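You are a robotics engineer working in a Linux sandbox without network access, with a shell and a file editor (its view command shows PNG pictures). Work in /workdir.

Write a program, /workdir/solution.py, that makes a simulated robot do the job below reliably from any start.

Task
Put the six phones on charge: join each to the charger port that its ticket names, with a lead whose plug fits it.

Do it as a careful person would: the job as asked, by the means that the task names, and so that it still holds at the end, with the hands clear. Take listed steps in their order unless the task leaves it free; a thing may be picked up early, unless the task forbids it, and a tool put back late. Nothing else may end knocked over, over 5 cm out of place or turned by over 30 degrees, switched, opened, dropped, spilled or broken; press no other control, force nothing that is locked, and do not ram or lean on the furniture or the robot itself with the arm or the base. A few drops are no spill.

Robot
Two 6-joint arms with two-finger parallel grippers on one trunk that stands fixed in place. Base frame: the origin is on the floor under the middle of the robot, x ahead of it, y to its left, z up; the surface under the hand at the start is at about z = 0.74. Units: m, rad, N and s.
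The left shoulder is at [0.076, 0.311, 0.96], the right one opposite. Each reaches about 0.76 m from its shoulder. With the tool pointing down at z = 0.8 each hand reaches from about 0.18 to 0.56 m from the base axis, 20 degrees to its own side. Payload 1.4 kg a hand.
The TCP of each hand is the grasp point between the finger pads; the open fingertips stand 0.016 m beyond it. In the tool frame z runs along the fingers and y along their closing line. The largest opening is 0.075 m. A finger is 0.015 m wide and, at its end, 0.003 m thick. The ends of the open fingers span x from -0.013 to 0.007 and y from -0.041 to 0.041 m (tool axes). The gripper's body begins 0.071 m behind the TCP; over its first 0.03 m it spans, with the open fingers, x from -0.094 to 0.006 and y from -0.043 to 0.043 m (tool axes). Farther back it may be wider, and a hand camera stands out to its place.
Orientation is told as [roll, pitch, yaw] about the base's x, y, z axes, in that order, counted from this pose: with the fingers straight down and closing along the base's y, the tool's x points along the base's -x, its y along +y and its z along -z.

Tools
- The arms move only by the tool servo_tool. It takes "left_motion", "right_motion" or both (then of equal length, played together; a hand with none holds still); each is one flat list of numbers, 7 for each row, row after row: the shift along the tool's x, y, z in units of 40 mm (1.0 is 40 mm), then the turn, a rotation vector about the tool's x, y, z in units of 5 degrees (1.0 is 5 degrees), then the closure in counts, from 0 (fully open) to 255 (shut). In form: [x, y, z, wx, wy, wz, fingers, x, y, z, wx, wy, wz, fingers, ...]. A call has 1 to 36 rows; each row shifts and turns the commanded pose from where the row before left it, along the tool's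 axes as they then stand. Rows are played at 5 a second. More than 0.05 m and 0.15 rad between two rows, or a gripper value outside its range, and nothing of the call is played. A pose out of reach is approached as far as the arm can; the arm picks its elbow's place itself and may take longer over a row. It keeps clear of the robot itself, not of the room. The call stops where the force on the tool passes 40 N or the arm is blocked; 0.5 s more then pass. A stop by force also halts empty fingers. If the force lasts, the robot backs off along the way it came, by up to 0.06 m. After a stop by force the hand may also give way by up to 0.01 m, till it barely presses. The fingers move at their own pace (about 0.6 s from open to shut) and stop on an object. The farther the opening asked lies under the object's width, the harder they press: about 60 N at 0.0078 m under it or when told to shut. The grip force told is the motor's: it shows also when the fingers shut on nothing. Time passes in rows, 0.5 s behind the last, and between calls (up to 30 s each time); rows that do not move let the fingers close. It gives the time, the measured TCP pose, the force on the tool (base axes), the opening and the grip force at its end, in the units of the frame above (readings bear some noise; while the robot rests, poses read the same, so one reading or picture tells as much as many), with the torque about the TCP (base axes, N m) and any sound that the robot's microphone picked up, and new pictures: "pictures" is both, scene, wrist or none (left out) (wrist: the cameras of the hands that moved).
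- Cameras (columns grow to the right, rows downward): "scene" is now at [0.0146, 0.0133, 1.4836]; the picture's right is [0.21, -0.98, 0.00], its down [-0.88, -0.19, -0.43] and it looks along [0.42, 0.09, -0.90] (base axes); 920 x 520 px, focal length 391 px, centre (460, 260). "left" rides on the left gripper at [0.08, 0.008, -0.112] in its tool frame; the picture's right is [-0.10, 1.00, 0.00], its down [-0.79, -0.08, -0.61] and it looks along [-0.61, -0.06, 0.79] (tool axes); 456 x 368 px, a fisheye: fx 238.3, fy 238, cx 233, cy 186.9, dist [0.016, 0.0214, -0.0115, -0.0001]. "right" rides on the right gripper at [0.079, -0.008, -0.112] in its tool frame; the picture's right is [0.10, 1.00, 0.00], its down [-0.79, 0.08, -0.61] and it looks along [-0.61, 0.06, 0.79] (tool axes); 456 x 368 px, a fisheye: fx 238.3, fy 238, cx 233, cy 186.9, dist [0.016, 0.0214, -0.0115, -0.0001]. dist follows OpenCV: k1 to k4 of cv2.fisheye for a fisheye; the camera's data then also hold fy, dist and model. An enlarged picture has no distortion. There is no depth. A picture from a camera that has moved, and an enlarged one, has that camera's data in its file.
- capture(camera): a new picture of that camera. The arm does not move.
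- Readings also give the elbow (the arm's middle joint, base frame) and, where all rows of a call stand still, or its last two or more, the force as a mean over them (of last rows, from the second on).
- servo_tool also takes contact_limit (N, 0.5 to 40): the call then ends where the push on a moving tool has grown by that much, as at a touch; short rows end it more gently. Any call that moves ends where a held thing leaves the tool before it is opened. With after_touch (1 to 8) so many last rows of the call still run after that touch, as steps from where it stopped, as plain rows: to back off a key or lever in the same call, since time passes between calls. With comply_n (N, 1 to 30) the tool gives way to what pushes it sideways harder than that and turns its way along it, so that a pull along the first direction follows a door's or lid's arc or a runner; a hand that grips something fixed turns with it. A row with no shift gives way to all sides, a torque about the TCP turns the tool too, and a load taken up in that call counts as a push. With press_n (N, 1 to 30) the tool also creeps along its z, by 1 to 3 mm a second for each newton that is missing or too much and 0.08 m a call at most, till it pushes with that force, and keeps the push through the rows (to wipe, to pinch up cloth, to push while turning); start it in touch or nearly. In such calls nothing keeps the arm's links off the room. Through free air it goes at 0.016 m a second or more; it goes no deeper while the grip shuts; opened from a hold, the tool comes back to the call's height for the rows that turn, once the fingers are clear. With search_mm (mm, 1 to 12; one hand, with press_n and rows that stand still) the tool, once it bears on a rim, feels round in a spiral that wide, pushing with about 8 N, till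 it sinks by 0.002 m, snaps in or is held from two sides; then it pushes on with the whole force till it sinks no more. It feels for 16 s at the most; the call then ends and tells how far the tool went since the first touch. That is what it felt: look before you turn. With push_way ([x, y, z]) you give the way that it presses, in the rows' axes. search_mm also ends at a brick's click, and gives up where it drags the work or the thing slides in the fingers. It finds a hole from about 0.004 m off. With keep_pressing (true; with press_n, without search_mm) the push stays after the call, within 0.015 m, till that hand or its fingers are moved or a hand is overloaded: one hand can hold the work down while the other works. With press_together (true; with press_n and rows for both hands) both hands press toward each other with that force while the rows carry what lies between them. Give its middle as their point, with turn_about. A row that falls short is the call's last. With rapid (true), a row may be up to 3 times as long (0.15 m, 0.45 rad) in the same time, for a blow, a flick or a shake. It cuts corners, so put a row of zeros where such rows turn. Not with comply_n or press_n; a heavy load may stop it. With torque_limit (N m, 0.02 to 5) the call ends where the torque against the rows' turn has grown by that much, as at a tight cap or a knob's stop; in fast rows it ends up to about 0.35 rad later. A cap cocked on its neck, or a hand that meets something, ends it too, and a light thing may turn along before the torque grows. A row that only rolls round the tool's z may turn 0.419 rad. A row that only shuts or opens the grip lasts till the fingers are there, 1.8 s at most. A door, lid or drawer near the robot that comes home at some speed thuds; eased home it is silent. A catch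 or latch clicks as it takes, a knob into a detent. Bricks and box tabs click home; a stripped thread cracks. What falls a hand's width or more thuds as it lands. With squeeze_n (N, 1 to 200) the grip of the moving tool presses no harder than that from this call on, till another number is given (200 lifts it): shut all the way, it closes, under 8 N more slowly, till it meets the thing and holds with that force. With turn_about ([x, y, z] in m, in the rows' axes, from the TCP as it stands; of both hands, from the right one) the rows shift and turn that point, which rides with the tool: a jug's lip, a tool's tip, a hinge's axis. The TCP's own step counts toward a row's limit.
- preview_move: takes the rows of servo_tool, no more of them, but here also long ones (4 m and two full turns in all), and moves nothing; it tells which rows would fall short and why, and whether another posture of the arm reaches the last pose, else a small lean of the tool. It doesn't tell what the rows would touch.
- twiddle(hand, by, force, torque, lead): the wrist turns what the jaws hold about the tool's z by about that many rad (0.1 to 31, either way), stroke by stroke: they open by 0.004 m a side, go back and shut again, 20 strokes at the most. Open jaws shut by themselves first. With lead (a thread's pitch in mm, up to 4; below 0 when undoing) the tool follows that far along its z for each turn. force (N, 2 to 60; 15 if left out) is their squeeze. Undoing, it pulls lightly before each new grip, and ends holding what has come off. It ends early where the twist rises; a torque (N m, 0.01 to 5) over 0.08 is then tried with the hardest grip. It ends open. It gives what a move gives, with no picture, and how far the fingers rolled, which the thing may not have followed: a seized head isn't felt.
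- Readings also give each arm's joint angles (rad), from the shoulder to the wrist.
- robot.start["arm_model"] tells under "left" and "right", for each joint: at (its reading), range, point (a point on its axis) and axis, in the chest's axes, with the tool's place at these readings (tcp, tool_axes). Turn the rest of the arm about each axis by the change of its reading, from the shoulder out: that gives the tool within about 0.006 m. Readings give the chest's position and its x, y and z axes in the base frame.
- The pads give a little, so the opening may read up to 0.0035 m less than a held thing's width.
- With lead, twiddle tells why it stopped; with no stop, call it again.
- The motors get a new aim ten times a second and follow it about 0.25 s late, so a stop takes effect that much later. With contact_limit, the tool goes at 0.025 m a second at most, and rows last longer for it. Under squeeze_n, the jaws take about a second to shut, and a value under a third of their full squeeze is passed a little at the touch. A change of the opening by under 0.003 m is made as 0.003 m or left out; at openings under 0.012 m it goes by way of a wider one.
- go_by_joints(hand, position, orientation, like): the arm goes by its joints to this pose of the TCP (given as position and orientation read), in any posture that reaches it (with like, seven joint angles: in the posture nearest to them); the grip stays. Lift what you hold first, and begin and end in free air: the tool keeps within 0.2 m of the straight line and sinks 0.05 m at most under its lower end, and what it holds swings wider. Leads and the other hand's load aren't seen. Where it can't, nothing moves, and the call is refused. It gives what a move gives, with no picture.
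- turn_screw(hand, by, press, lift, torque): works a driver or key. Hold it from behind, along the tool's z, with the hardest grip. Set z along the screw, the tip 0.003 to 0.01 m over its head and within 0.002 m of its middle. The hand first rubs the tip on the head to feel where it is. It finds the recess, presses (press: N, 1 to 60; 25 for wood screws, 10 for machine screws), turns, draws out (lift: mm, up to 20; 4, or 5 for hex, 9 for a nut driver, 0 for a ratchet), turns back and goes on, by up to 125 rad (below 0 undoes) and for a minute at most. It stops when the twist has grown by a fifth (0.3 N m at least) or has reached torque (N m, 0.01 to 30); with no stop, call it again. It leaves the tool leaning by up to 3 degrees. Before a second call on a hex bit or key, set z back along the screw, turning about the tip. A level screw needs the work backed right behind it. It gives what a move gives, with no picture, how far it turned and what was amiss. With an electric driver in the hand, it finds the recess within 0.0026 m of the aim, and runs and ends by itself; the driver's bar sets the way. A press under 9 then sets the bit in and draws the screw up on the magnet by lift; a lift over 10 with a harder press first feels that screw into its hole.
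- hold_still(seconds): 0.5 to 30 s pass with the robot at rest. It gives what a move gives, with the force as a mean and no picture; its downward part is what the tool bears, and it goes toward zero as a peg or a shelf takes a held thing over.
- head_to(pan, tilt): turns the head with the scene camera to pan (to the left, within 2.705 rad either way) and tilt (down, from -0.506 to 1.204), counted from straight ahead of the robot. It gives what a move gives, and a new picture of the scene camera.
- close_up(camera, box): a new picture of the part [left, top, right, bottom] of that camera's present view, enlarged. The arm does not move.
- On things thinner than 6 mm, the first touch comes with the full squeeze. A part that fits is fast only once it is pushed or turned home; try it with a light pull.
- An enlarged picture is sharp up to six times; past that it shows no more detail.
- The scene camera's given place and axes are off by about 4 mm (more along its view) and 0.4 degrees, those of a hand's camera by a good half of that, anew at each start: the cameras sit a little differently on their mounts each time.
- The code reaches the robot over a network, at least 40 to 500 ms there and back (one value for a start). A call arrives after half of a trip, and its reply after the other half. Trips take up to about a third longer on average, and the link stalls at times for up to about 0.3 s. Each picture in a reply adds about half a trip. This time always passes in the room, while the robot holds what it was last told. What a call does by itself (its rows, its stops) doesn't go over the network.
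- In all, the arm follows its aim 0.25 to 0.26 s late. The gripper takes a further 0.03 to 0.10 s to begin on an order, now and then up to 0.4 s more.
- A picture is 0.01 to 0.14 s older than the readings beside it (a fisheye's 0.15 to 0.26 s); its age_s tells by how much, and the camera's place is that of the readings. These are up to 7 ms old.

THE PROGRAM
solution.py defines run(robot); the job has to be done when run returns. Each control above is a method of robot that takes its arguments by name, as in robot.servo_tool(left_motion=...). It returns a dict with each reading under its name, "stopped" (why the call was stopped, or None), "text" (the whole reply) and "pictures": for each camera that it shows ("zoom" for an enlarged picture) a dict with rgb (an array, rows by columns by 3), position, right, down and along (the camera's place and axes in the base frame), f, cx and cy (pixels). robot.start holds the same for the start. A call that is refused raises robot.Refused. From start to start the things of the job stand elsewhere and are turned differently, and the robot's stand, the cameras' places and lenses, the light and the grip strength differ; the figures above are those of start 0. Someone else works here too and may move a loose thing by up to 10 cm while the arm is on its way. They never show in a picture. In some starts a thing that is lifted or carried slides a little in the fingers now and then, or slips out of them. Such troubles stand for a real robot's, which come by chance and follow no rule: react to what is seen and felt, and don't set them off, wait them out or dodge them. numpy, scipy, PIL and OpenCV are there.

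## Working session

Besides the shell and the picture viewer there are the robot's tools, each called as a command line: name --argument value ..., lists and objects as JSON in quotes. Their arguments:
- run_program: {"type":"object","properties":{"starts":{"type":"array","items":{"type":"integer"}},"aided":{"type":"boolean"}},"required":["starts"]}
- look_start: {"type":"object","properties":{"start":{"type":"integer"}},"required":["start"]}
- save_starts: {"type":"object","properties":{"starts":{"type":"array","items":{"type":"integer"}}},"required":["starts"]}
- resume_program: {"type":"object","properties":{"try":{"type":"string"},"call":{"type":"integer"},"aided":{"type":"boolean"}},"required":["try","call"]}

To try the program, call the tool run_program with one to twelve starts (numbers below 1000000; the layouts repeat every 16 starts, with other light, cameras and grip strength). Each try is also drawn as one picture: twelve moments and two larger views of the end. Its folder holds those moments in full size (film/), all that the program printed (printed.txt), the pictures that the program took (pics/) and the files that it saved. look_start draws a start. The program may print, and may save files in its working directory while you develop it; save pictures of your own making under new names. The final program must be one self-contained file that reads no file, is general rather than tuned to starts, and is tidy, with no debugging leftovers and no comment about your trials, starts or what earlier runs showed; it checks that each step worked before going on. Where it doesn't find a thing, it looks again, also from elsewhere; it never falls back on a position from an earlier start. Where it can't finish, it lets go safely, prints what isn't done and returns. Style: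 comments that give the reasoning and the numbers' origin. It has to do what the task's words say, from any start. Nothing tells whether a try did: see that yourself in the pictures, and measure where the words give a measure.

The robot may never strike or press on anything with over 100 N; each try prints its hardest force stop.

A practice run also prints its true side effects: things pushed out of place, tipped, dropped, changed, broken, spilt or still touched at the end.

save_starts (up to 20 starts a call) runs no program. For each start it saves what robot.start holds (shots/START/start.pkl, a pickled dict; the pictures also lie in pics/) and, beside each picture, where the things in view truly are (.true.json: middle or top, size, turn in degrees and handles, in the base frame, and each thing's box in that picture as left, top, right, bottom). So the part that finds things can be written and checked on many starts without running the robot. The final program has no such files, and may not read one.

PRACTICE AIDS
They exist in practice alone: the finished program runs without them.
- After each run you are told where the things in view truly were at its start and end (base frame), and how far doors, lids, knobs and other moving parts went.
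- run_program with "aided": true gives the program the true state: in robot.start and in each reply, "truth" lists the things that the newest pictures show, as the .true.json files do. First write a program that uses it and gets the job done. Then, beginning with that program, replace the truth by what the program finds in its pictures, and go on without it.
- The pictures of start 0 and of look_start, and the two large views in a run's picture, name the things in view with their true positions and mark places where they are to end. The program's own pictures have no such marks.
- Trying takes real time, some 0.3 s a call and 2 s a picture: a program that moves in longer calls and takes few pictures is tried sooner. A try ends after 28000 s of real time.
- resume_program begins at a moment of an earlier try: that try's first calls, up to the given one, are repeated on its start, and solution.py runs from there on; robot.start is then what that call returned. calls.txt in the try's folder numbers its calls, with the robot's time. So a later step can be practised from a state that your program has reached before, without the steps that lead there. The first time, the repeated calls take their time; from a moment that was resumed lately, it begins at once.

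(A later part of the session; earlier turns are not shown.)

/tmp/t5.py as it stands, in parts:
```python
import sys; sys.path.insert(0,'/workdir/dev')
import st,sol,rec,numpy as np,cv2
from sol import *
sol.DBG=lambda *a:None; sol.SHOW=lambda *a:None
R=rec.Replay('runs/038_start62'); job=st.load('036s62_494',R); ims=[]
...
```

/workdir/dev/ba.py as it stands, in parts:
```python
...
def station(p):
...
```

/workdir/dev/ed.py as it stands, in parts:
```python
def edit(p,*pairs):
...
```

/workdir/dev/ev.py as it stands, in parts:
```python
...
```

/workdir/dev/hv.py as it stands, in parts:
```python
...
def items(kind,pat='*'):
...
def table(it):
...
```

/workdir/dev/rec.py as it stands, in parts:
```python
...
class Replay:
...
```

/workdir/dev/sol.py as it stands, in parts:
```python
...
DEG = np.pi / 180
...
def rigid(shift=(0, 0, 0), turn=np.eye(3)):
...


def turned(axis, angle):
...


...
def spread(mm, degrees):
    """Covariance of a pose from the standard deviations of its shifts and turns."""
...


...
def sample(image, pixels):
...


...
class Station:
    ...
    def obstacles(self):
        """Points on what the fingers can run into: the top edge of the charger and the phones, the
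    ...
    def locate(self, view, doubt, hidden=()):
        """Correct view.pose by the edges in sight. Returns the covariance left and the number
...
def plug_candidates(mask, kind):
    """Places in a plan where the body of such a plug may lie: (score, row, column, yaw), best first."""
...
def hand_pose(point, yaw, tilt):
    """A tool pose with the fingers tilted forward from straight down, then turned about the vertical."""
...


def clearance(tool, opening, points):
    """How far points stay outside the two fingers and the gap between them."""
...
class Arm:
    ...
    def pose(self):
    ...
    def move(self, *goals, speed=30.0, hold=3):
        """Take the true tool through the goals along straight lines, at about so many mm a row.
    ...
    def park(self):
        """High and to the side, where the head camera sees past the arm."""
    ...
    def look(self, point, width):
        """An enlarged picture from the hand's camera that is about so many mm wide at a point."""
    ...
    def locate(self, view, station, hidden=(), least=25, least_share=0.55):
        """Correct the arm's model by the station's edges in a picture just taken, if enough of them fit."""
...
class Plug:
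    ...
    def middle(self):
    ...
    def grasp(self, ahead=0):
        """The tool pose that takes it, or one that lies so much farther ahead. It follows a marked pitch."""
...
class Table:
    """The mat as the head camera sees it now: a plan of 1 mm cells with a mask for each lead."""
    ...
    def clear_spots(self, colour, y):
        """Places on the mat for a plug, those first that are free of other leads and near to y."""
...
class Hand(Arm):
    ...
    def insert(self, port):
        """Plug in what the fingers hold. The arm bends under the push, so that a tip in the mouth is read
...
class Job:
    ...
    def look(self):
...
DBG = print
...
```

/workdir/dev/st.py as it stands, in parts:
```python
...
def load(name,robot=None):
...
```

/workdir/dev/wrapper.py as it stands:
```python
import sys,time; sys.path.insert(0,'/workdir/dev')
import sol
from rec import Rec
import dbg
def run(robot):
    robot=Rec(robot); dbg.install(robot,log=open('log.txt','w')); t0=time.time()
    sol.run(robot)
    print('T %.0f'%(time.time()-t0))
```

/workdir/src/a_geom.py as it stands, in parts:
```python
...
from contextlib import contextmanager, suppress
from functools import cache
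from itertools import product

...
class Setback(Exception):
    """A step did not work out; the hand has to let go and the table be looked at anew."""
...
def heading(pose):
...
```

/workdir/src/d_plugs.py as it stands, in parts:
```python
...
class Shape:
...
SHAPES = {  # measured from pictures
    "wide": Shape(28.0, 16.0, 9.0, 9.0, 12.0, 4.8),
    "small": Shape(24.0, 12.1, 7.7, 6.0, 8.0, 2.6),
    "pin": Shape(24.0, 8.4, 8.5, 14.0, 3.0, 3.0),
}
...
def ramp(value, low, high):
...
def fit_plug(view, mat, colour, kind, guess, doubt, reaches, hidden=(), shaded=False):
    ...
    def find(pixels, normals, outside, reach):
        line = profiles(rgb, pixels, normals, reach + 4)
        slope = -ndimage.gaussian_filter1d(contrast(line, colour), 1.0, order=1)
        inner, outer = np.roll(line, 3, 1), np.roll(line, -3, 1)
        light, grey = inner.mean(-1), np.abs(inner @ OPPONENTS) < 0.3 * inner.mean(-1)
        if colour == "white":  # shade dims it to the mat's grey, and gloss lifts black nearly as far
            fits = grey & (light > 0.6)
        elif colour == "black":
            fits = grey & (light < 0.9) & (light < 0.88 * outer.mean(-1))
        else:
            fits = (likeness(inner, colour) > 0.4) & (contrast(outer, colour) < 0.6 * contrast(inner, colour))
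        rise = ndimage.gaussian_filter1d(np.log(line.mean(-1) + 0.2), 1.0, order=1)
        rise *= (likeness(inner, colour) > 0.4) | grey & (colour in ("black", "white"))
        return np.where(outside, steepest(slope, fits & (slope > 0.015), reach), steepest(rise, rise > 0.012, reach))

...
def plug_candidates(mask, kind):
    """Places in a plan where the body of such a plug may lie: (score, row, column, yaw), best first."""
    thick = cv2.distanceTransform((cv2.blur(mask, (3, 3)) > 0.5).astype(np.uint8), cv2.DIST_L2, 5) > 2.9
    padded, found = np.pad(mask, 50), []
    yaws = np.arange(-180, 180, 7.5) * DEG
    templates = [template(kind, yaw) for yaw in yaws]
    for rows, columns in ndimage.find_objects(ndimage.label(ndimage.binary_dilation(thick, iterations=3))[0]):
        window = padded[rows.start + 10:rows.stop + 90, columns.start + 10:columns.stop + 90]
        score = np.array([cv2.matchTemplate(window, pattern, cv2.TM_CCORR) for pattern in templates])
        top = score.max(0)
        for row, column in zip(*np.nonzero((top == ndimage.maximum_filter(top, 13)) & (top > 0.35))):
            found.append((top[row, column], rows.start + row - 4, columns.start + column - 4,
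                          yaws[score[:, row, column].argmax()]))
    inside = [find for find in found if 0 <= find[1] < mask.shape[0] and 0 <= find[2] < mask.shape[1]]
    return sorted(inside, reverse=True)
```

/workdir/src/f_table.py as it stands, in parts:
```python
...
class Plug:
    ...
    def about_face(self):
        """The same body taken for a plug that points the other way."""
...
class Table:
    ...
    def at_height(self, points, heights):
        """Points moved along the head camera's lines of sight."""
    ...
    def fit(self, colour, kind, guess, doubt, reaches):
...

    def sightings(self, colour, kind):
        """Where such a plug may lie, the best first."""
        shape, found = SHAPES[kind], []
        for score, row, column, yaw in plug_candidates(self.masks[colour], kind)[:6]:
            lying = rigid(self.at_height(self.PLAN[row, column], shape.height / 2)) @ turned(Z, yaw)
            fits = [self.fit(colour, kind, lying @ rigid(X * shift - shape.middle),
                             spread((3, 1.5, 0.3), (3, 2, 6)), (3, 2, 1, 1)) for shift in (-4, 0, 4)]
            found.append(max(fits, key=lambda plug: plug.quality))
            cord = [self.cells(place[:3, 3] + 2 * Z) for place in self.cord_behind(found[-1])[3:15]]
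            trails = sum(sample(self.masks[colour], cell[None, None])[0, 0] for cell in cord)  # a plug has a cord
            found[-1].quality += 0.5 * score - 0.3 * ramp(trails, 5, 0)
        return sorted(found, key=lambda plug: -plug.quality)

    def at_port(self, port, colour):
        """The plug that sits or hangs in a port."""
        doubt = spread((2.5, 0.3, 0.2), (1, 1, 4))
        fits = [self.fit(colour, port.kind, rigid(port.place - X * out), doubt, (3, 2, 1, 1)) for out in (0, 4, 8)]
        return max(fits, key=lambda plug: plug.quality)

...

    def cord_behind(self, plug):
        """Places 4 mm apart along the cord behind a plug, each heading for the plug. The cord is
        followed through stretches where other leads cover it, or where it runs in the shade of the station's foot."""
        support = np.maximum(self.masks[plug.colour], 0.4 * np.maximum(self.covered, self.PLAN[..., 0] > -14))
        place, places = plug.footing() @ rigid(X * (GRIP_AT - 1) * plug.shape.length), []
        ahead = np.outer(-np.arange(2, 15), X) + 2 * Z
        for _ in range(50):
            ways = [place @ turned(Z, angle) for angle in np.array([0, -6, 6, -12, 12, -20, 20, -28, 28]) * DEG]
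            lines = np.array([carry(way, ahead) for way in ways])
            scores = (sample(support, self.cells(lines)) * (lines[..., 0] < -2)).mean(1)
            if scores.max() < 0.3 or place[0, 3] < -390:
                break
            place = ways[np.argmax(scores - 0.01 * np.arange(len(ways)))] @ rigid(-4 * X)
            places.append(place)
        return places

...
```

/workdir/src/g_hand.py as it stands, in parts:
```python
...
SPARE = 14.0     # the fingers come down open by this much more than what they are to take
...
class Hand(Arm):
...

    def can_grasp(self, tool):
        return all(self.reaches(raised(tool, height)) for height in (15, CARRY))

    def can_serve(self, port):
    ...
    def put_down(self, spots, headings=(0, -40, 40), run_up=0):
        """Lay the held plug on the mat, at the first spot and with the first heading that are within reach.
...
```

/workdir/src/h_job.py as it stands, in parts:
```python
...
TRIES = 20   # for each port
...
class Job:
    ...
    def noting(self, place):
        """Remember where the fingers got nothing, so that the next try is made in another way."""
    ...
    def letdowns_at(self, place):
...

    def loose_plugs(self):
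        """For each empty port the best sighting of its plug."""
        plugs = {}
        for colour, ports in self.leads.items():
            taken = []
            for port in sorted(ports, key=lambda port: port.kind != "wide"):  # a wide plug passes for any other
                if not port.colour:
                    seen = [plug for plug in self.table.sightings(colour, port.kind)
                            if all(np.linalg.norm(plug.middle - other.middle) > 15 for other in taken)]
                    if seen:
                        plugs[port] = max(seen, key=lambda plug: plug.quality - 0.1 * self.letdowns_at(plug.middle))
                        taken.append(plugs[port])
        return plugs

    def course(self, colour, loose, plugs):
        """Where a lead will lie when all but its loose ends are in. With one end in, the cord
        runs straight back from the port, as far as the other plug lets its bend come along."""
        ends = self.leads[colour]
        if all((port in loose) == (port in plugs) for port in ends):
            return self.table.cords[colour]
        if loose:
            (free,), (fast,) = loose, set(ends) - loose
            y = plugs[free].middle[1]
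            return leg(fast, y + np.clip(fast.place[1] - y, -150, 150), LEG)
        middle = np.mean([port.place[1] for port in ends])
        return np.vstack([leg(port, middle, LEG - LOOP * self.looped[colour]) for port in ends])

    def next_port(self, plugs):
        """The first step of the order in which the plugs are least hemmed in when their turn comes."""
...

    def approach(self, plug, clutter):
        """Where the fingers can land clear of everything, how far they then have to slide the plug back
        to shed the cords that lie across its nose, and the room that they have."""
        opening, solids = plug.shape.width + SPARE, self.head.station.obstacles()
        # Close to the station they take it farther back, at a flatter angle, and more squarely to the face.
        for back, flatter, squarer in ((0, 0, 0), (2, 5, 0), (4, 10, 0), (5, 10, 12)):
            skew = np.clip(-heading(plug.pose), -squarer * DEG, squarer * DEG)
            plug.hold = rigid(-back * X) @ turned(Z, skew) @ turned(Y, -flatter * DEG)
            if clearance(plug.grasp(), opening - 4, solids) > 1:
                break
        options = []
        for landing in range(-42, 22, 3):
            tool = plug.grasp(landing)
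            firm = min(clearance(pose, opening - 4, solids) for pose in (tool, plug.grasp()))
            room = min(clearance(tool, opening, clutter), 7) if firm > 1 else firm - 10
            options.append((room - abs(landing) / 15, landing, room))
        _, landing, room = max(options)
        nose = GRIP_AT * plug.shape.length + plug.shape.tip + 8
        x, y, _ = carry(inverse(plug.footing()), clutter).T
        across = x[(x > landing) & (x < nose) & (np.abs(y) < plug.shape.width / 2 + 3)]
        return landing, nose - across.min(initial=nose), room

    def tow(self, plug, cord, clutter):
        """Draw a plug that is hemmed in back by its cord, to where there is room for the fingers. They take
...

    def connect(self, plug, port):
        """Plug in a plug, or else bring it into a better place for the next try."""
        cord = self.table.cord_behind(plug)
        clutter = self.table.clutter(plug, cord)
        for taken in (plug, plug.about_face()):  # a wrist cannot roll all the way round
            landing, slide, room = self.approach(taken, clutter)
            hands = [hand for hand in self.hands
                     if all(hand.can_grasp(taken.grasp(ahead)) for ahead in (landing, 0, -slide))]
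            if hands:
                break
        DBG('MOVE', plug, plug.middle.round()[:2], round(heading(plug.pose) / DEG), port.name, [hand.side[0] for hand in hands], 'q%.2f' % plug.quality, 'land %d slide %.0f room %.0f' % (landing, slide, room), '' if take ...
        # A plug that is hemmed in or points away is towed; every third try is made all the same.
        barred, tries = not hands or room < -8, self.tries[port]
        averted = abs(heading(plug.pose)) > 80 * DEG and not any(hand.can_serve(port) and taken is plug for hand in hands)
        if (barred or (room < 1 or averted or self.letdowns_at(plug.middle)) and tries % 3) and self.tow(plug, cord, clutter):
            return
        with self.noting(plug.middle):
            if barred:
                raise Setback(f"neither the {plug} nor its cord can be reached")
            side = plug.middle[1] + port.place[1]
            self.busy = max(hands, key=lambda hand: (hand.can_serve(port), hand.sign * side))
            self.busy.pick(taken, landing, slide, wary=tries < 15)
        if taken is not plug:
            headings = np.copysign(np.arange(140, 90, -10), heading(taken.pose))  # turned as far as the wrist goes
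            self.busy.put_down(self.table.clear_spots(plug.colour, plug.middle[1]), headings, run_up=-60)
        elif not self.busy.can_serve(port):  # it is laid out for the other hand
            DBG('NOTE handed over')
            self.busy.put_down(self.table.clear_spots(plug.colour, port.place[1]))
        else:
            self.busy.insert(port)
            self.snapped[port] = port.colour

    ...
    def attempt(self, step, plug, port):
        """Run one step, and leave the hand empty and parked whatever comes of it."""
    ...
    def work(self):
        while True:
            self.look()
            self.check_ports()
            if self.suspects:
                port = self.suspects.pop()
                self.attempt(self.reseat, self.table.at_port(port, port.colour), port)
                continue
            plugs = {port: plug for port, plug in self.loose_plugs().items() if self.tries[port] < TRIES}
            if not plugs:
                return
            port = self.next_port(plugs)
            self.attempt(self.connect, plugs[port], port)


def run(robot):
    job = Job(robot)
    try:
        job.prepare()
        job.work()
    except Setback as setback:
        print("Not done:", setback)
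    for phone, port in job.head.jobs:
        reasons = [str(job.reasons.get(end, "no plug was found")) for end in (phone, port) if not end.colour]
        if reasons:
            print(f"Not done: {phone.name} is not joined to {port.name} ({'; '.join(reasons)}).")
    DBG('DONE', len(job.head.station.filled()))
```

View /workdir/v/a.png

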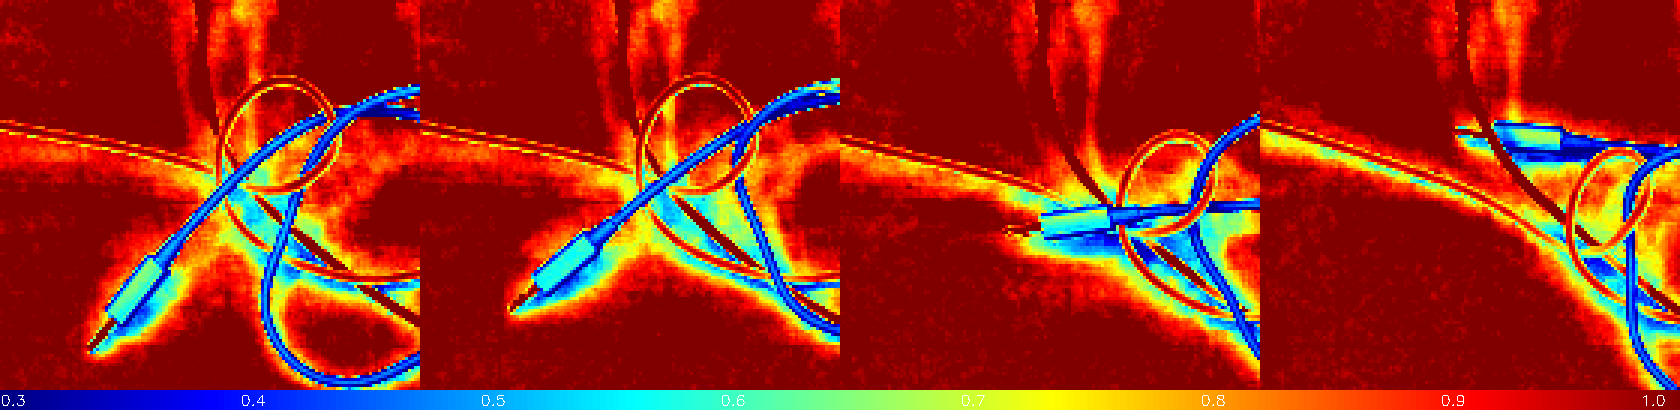

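```bash
cd /workdir && cat > /tmp/t7.py <<'E'
import sys; sys.path.insert(0,'/workdir/dev')
import st,sol,rec,numpy as np,cv2,time
from sol import *
sol.DBG=lambda *a:None; sol.SHOW=lambda *a:None
R=rec.Replay('runs/038_start62'); job=st.load('036s62_494',R); ims=[]
for n in (32,61,77,97,157):
    R.n=n; job.look(); T=job.table
    c=plug_candidates(T.masks['black'],'pin')
    print(n,[(round(float(s),2),*map(int,T.PLAN[r,k][:2]),int(y/DEG)) for s,r,k,y in c])
E
python3 /tmp/t7.py
```

```text
32 [(0.71, -136, 102, 127), (0.69, -129, 91, -59), (0.69, -129, 91, -59), (0.62, -50, 114, 105), (0.61, -115, 191, 150), (0.58, -48, 106, -75), (0.55, -97, 182, -29), (0.54, -78, 162, 135), (0.54, -73, 159, 127), (0.44, -92, 145, -14), (0.43, -113, 150, 165), (0.41, -90, 145, -14), (0.39, -95, 145, -14), (0.38, -102, 147, 165)]
61 [(0.76, -49, 113, 97), (0.7, -45, 96, -75), (0.7, -45, 96, -75), (0.66, -55, 126, -59), (0.63, -61, 135, 119), (0.63, -120, 76, 127), (0.62, -104, 189, 135), (0.57, -88, 129, 22), (0.57, -106, 121, -157), (0.57, -106, 121, -157), (0.54, -80, 162, -52), (0.54, -79, 161, -52), (0.53, -125, 86, -82), (0.52, -44, 77, -82), (0.52, -125, 92, 90)]
77 [(0.73, -142, 29, -75), (0.73, -142, 29, -75), (0.71, -139, 21, -67), (0.68, -148, 65, -105), (0.67, -148, 49, 105), (0.67, -148, 49, 105), (0.57, -95, 160, 75), (0.57, -125, 103, -150), (0.53, -102, 117, 29), (0.5, -84, 102, -67), (0.47, -86, 140, -75), (0.47, -91, 116, 127), (0.47, -91, 116, 127), (0.47, -84, 132, -75), (0.47, -84, 132, -75), (0.45, -86, 142, -75), (0.43, -86, 108, -59), (0.42, -118, 3, -14), (0.39, -113, 110, 29), (0.38, -108, 132, -127), (0.36, -93, 127, 45), (0.35, -101, 143, -119)]
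97 [(0.73, -148, 41, -82), (0.72, -152, 70, 97), (0.7, -151, 58, 97), (0.69, -151, 57, 97), (0.59, -120, 119, -165), (0.59, -117, 120, -165), (0.57, -93, 169, 105), (0.52, -131, 20, -29), (0.51, -84, 140, -75), (0.51, -84, 139, -75), (0.51, -103, 124, 14), (0.51, -115, 22, -127), (0.5, -86, 147, -75), (0.47, -90, 123, -45)]
157 [(0.77, -66, 99, 97), (0.76, -67, 81, -90), (0.74, -155, 61, -90), (0.71, -152, 41, -82), (0.71, -152, 43, -82), (0.7, -149, 30, -75), (0.7, -155, 77, 90), (0.63, -66, 143, 97), (0.57, -118, 17, -135), (0.5, -95, 42, 52), (0.5, -133, 109, -157), (0.47, -135, 16, -37), (0.44, -75, 38, -112), (0.43, -117, 116, 22), (0.41, -105, 116, 7), (0.38, -83, 53, -127)]
```

```bash
cd /workdir && cp -r src src_036b && python3 - <<'E'
import sys; sys.path.insert(0,'dev')
from ed import edit
edit('f_table.py',(('    def sightings(self','    def at_port('),'''    def sightings(self, colour, kind):
        """Where such a plug may lie, the best first. A lead runs on behind its plug, but not before it."""
        shape, found = SHAPES[kind], []
        for score, row, column, yaw in plug_candidates(self.masks[colour], kind)[:10]:
            lying = rigid(self.at_height(self.PLAN[row, column], shape.height / 2)) @ turned(Z, yaw)
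            fits = [self.fit(colour, kind, lying @ rigid(X * shift - shape.middle),
                             spread((3, 1.5, 0.3), (3, 2, 6)), (3, 2, 1, 1)) for shift in (-4, 0, 4)]
            plug = max(fits, key=lambda plug: plug.quality)
            plug.quality += 0.5 * score - 0.3 * ramp(self.trail(plug), 5, 0) - 0.4 * ramp(self.trail(plug.about_face()), 4, 10)
            found.append(plug)
        return sorted(found, key=lambda plug: -plug.quality)

    def trail(self, plug):
        """At how many of twelve places behind a plug its cord shows."""
        cells = [self.cells(place[:3, 3] + 2 * Z) for place in self.cord_behind(plug, 15)[3:]]
        return sum(sample(self.masks[plug.colour], cell[None, None])[0, 0] for cell in cells)

'''),('def cord_behind(self, plug):','def cord_behind(self, plug, count=50):'),('for _ in range(50):','for _ in range(count):'))
edit('d_plugs.py',('''    inside = [find for find in found if''','''    inside = [find for find in {find[0]: find for find in found}.values() if'''),
('''            fits = grey & (light < 0.9) & (light < 0.88 * outer.mean(-1))''','''            rim = np.minimum(light, np.roll(light, -2, 1))  # a glossy top may be lighter than the shade beside it
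            fits = grey & (light < 0.9) & (rim < 0.88 * outer.mean(-1))'''))
E
python3 dev/build.py; sed -i 's/^cv2.imwrite.*//' /tmp/t5.py; python3 /tmp/t5.py
```

```text
32 [(-138, 103, 117, 0.83), (-47, 99, -78, 0.8), (-132, 92, -55, 0.59), (-116, 191, 135, 0.45), (-78, 161, 134, 0.37), (-49, 107, 105, 0.36), (-71, 153, 130, 0.36), (-108, 147, 163, 0.3), (-85, 145, -18, 0.23), (-97, 185, -28, 0.21)]
45 [(-138, 102, 117, 0.8), (-111, 190, 163, 0.68), (-130, 89, -53, 0.51), (-108, 147, 165, 0.38), (-78, 161, 134, 0.37), (-74, 157, -47, 0.33), (-90, 147, -19, 0.32), (-49, 106, 104, 0.31), (-97, 143, -19, 0.28), (-97, 185, -28, 0.28)]
61 [(-102, 190, 131, 1.29), (-104, 123, -156, 0.89), (-87, 130, 22, 0.46), (-65, 138, 122, 0.43), (-45, 110, 102, 0.42), (-44, 93, -79, 0.41), (-58, 127, -57, 0.35), (-85, 166, -50, 0.34), (-80, 159, -51, 0.34), (-118, 77, 128, 0.27)]
77 [(-94, 156, 88, 0.84), (-128, 99, -154, 0.71), (-145, 69, -112, 0.61), (-86, 104, -86, 0.55), (-91, 117, 124, 0.51), (-144, 30, -72, 0.47), (-102, 119, 31, 0.47), (-148, 42, 104, 0.43), (-137, 19, -63, 0.39), (-85, 139, -78, 0.03)]
97 [(-92, 169, 106, 1.17), (-149, 39, -78, 0.89), (-131, 22, -32, 0.69), (-152, 54, 99, 0.5), (-151, 49, 100, 0.48), (-116, 119, -166, 0.47), (-116, 119, -166, 0.47), (-149, 71, 94, 0.42), (-80, 139, -78, 0.28), (-80, 139, -78, 0.27)]
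157 [(-147, 26, -64, 0.96), (-62, 144, 92, 0.83), (-115, 17, -152, 0.83), (-65, 77, -91, 0.56), (-154, 45, -80, 0.48), (-152, 66, -86, 0.45), (-66, 95, 97, 0.44), (-153, 43, -79, 0.44), (-153, 75, 91, 0.41), (-96, 41, 46, 0.4)]
```

View /workdir/start0/pics/000_right.png

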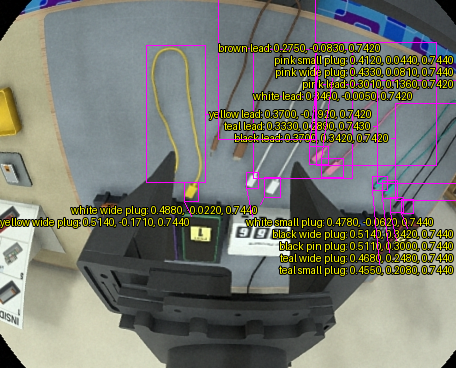

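```bash
cd /workdir && python3 - <<'E'
import sys; sys.path.insert(0,'dev')
from ed import edit
edit('a_geom.py',('from functools import cache\n','from copy import copy\nfrom functools import cache\n'))
edit('g_hand.py',('''    def can_grasp(self, tool):''','''    def overlook(self):
        """Pictures of this hand's side of the mat, from a place at which the fingers hide none of it."""
        self.move(hand_pose((-170, 170 * self.sign, 230), 0, 0))
        self.locate(self.look((10, 170 * self.sign, 35), 500), self.station)
        views = [self.look((x, y * self.sign, 0), 300) for x, y in product((-80, -220), (-60, 130, 320))]
        self.park()
        return views

    def can_grasp(self, tool):'''))
edit('h_job.py',
(('    def loose_plugs(self):','    def course('),'''    def loose_plugs(self, table):
        """For each empty port the best sighting of its plug."""
        plugs = {}
        for colour, ports in self.leads.items():
            taken = []
            for port in sorted(ports, key=lambda port: port.kind != "wide"):  # a wide plug passes for any other
                seen = [plug for plug in ([] if port.colour else table.sightings(colour, port.kind))
                        if all(np.linalg.norm(plug.middle - other.middle) > 15 for other in taken)]
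                for plug in seen:
                    plug.quality -= 0.12 * self.letdowns_at(plug.middle)
                if seen:
                    plugs[port] = max(seen, key=lambda plug: plug.quality)
                    taken.append(plugs[port])
        return plugs

    def look_again(self, plug, port):
        """Look for a port's plug with the hands' cameras, which see past other cords and in another light."""
        seen = [plug] if plug else []
        for hand in sorted(self.hands, key=lambda hand: -hand.sign * port.place[1]):
            if all(plug.quality < 1 for plug in seen):
                self.busy = hand
                plugs = self.loose_plugs(Table(hand.overlook(), self.head.station))
                DBG('NOTE again', hand.side, *[(p.middle.round()[:2], round(heading(p.pose) / DEG), round(float(p.quality), 2)) for p in seen + [plugs[port]] * (port in plugs)] if port in plugs else [])
                seen += [plugs[port]] if port in plugs else []
        if not seen:
            self.tries[port] += 5  # looking changes nothing on the mat
            raise Setback("its plug was not found")
        return max(seen, key=lambda plug: plug.quality)

'''),
(('    def approach(self','        options = []\n        for landing'),'''    def approach(self, plug, clutter, askew):
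        """Where the fingers can land clear of everything, how far they then have to slide the plug back
        to shed the cords that lie across its nose, and the room that they have."""
        opening, solids = plug.shape.width + SPARE, self.head.station.obstacles()
        # Close to the station they take it farther back, at a flatter angle, and more squarely to the face.
        for back, flatter, squarer in ((0, 0, 0), (2, 5, 0), (4, 10, 0), (5, 10, 12)):
            skew = np.clip(-heading(plug.pose) / DEG, -max(squarer, askew), max(squarer, askew))
            plug.hold = rigid(-back * X) @ turned(Z, skew * DEG) @ turned(Y, (askew / 3 - flatter) * DEG)
            if clearance(plug.grasp(), opening - 4, solids) > 1:
                break
'''),
(('    def connect(self','        DBG(\'MOVE\', plug, plug.middle'),'''    def choose_grasp(self, plug, port, clutter):
        """A wrist cannot roll all the way round. So a plug that points away is taken askew, for the pads to turn it
        into line, or else from its nose. Returns the plug as it is to be taken, the approach and the hands that can."""
        options = []
        for cost, way, askew in ((0, plug, 0), (1, plug, 15), (2, plug, 28), (6, plug.about_face(), 0)):
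            taken = copy(way)
            landing, slide, room = self.approach(taken, clutter, askew)
            hands = [hand for hand in self.hands
                     if all(hand.can_grasp(taken.grasp(ahead)) for ahead in (landing, 0, -slide))]
            cost += 3 * (not any(hand.can_serve(port) for hand in hands)) + 10 * (not hands)
            options.append((cost, taken, (landing, slide, room), hands))
            if cost == 0:
                break
        return min(options, key=lambda option: option[0])[1:]

    def connect(self, plug, port):
        """Plug in a plug, or else bring it into a better place for the next try."""
        if not plug or plug.quality < 1 and port in self.reasons:
            plug = self.look_again(plug, port)
        cord = self.table.cord_behind(plug)
        clutter = self.table.clutter(plug, cord)
        taken, (landing, slide, room), hands = self.choose_grasp(plug, port, clutter)
        from_nose = taken.pose[:3, 0] @ plug.pose[:3, 0] < 0
'''),
("'' if taken is plug else 'REVERSED', 'HOLD%d' % -taken.hold[0, 3] if taken.hold[0, 3] else '')","'REVERSED' * bool(from_nose), 'HOLD%d/%d' % (-taken.hold[0, 3], heading(taken.hold) / DEG) if np.any(taken.hold != np.eye(4)) else '')"),
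(('        # A plug that is hemmed in or points away','        with self.noting(plug.middle)'),'''        # A plug that is hemmed in is towed on two tries out of three, one that points away on one.
        barred, tries = not hands or room < -8, self.tries[port]
        hemmed_in = room < 1 or self.letdowns_at(plug.middle)
        averted = from_nose or abs(heading(plug.pose)) > 80 * DEG and not any(hand.can_serve(port) for hand in hands)
        if (barred or (tries % 3 if hemmed_in else averted and tries % 3 == 0)) and self.tow(plug, cord, clutter):
            return
'''),
('        if taken is not plug:\n','        if from_nose:\n'),
("self.busy.put_down(self.table.clear_spots(plug.colour, port.place[1]))\n        if self.busy:","self.busy.put_down(self.table.clear_spots(self.busy.plug.colour, port.place[1]))\n        if self.busy:"),
(('            plugs = {port: plug for port, plug in self.loose_plugs()','\n\ndef run('),'''            empty = [port for ports in self.leads.values() for port in ports if not port.colour and self.tries[port] < TRIES]
            if not empty:
                return
            plugs = {port: plug for port, plug in self.loose_plugs(self.table).items() if port in empty}
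            port = self.next_port(plugs) if plugs else empty[0]
            self.attempt(self.connect, plugs.get(port), port)
'''),
('job.reasons.get(end, "no plug was found")','job.reasons.get(end, "no plug went in")'),
)
E
python3 dev/build.py; sed -n '/def connect/,/def reseat/p' src/h_job.py | cut -c1-140
```

```text
    def connect(self, plug, port):
        """Plug in a plug, or else bring it into a better place for the next try."""
        if not plug or plug.quality < 1 and port in self.reasons:
            plug = self.look_again(plug, port)
        cord = self.table.cord_behind(plug)
        clutter = self.table.clutter(plug, cord)
        taken, (landing, slide, room), hands = self.choose_grasp(plug, port, clutter)
        from_nose = taken.pose[:3, 0] @ plug.pose[:3, 0] < 0
        DBG('MOVE', plug, plug.middle.round()[:2], round(heading(plug.pose) / DEG), port.name, [hand.side[0] for hand in hands], 'q%.2f' % p
        # A plug that is hemmed in is towed on two tries out of three, one that points away on one.
        barred, tries = not hands or room < -8, self.tries[port]
        hemmed_in = room < 1 or self.letdowns_at(plug.middle)
        averted = from_nose or abs(heading(plug.pose)) > 80 * DEG and not any(hand.can_serve(port) for hand in hands)
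        if (barred or (tries % 3 if hemmed_in else averted and tries % 3 == 0)) and self.tow(plug, cord, clutter):
            return
        with self.noting(plug.middle):
            if barred:
                raise Setback(f"neither the {plug} nor its cord can be reached")
            side = plug.middle[1] + port.place[1]
            self.busy = max(hands, key=lambda hand: (hand.can_serve(port), hand.sign * side))
            self.busy.pick(taken, landing, slide, wary=tries < 15)
        if from_nose:
            headings = np.copysign(np.arange(140, 90, -10), heading(taken.pose))  # turned as far as the wrist goes
            self.busy.put_down(self.table.clear_spots(plug.colour, plug.middle[1]), headings, run_up=-60)
        elif not self.busy.can_serve(port):  # it is laid out for the other hand
            DBG('NOTE handed over')
            self.busy.put_down(self.table.clear_spots(plug.colour, port.place[1]))
        else:
            self.busy.insert(port)
            self.snapped[port] = port.colour

    def reseat(self, plug, port):
```

resume_program --try "036_start62" --call 494

```text
start 62: the program ran to its end; ended at 842 s after 42 calls; force stops 0; side effects: none; picture: runs/040_start62/film.png
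truly, at the start (base frame, m): white lead middle [0.277, -0.007, 0.742]; white wide plug middle [0.417, 0.018, 0.744], turned -88.0 degrees; white small plug middle [0.42, -0.024, 0.744], turned -88.0 degrees; black lead middle [0.276, 0.271, 0.743]; black wide plug middle [0.409, 0.336, 0.744], turned -76.0 degrees; black pin plug middle [0.415, 0.294, 0.744], turned -70.0 degrees; yellow lead middle [0.328, -0.378, 0.742]; yellow wide plug middle [0.428, -0.276, 0.744], turned -53.0 degrees; yellow small plug middle [0.454, -0.309, 0.744], turned -53.0 degrees; teal lead middle [0.31, 0.264, 0.743]; teal wide plug middle [0.435, 0.197, 0.744], turned -123.0 degrees; teal small plug middle [0.411, 0.162, 0.744], turned -128.0 degrees; pink lead middle [0.361, 0.067, 0.742]; pink wide plug middle [0.5, 0.038, 0.744], turned -110.0 degrees; pink small plug middle [0.486, -0.002, 0.744], turned -110.0 degrees; brown lead middle [0.312, -0.179, 0.742]
truly, at the end (base frame, m): white lead middle [0.406, -0.021, 0.752]; white wide plug middle [0.531, 0.105, 0.772], turned -90.0 degrees; white small plug middle [0.531, -0.146, 0.772], turned -90.0 degrees; black lead middle [0.466, 0.146, 0.765]; black wide plug middle [0.53, 0.003, 0.772], turned -91.0 degrees; black pin plug middle [0.535, 0.272, 0.772], turned -90.0 degrees; yellow lead middle [0.485, -0.088, 0.769]; yellow wide plug middle [0.531, -0.031, 0.772], turned -90.0 degrees; yellow small plug middle [0.531, -0.233, 0.772], turned -94.0 degrees; teal lead middle [0.469, 0.197, 0.762]; teal wide plug middle [0.53, 0.071, 0.772], turned -90.0 degrees; teal small plug middle [0.531, 0.359, 0.772], turned -89.0 degrees; pink lead middle [0.423, 0.064, 0.751]; pink wide plug middle [0.53, -0.065, 0.772],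 turned -91.0 degrees; pink small plug middle [0.532, 0.186, 0.772], turned -90.0 degrees; brown lead middle [0.43, -0.144, 0.754]
036s62_494 778.7 778.7
```

resume_program --try "036_start55" --call 553

```text
start 55: the program ran to its end; ended at 931 s after 103 calls; force stops 0; side effects: none; picture: runs/041_start55/film.png
truly, at the start (base frame, m): white lead middle [0.324, 0.064, 0.744]; white wide plug middle [0.455, 0.006, 0.744], turned -122.0 degrees; white small plug middle [0.433, -0.029, 0.744], turned -123.0 degrees; black lead middle [0.297, 0.249, 0.742]; black wide plug middle [0.414, 0.332, 0.744], turned -63.0 degrees; black pin plug middle [0.437, 0.297, 0.744], turned -63.0 degrees; yellow lead middle [0.317, -0.173, 0.743]; yellow wide plug middle [0.458, -0.207, 0.744], turned -112.0 degrees; yellow small plug middle [0.437, -0.247, 0.744], turned -108.0 degrees; teal lead middle [0.367, 0.109, 0.743]; teal wide plug middle [0.487, 0.187, 0.744], turned -67.0 degrees; teal small plug middle [0.505, 0.15, 0.744], turned -67.0 degrees; pink lead middle [0.311, 0.1, 0.745]; pink wide plug middle [0.447, 0.146, 0.744], turned -79.0 degrees; pink small plug middle [0.454, 0.104, 0.744], turned -78.0 degrees; brown lead middle [0.304, -0.196, 0.743]
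truly, at the end (base frame, m): white lead middle [0.434, 0.027, 0.755]; white wide plug middle [0.531, 0.105, 0.772], turned -90.0 degrees; white small plug middle [0.531, -0.145, 0.772], turned -92.0 degrees; black lead middle [0.431, 0.137, 0.752]; black wide plug middle [0.53, 0.003, 0.772], turned -91.0 degrees; black pin plug middle [0.535, 0.271, 0.772], turned -90.0 degrees; yellow lead middle [0.418, -0.155, 0.755]; yellow wide plug middle [0.53, -0.03, 0.773], turned -92.0 degrees; yellow small plug middle [0.531, -0.234, 0.772], turned -90.0 degrees; teal lead middle [0.456, 0.185, 0.755]; teal wide plug middle [0.53, 0.071, 0.771], turned -92.0 degrees; teal small plug middle [0.531, 0.359, 0.772], turned -89.0 degrees; pink lead middle [0.424, 0.061, 0.753]; pink wide plug middle [0.53, -0.065, 0.772], turned -90.0 degrees; pink small plug middle [0.532, 0.186, 0.772], turned -90.0 degrees; brown lead middle [0.453, -0.139, 0.763]
036s55_553 797.5 797.5
```

```bash
cd /workdir && python3 dev/ev.py runs/040_start62 runs/041_start55
```

```text
== runs/040_start62
[4] black pin [-96. 255.] 111 phone 2 [l] q1.21 land 15 slide 0 room 7  HOLD0/-14 STOP[31]: stopped in row 19 (left hand): the arm was blocked; the commanded po STOP[32]: stopped in row 12 (left hand): the arm was blocked; the commanded po HIT5 DONE[42] 12
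== runs/041_start55
NOTE[13] again left (array([-10., -29.]), -97, 0.99) (array([-11., - NOTE[22] again right (array([-10., -29.]), -97, 0.99) (array([-11., 
[22] white wide [-10. -29.] -97 port 1 [l] q0.99 land 0 slide 0 room -34  HOLD5/12 NOTE[22] tow left [-34.  87.] [-64.  49.] -16 NOTE[29] tow grip 2.8 7.4 NOTE[47] again left (array([-17.,  24.]), -73, 0.99) (array([-18.,  
[47] white wide [-18.  25.] -70 port 1 [l] q1.27 land 0 slide 9 room -27  HOLD5/12 NOTE[47] tow left [-35.  76.] [-62.  51.] 11 STOP[54]: stopped in row 2 (left hand): the held thing left the tool; the comm NOTE[54] tow grip 1.8 9.7
[63] white wide [-56.  74.] -63 port 1 [l] q1.28 land -24 slide 15 room 7   HIT DONE[103] 12
```

```bash
cd /workdir && cp dev/wrapper.py solution.py && cp dev/sol.py dev/old42.py && rm -rf runs/00* runs/01* runs/02*; du -sh runs
```

```text
6.2G	runs
```

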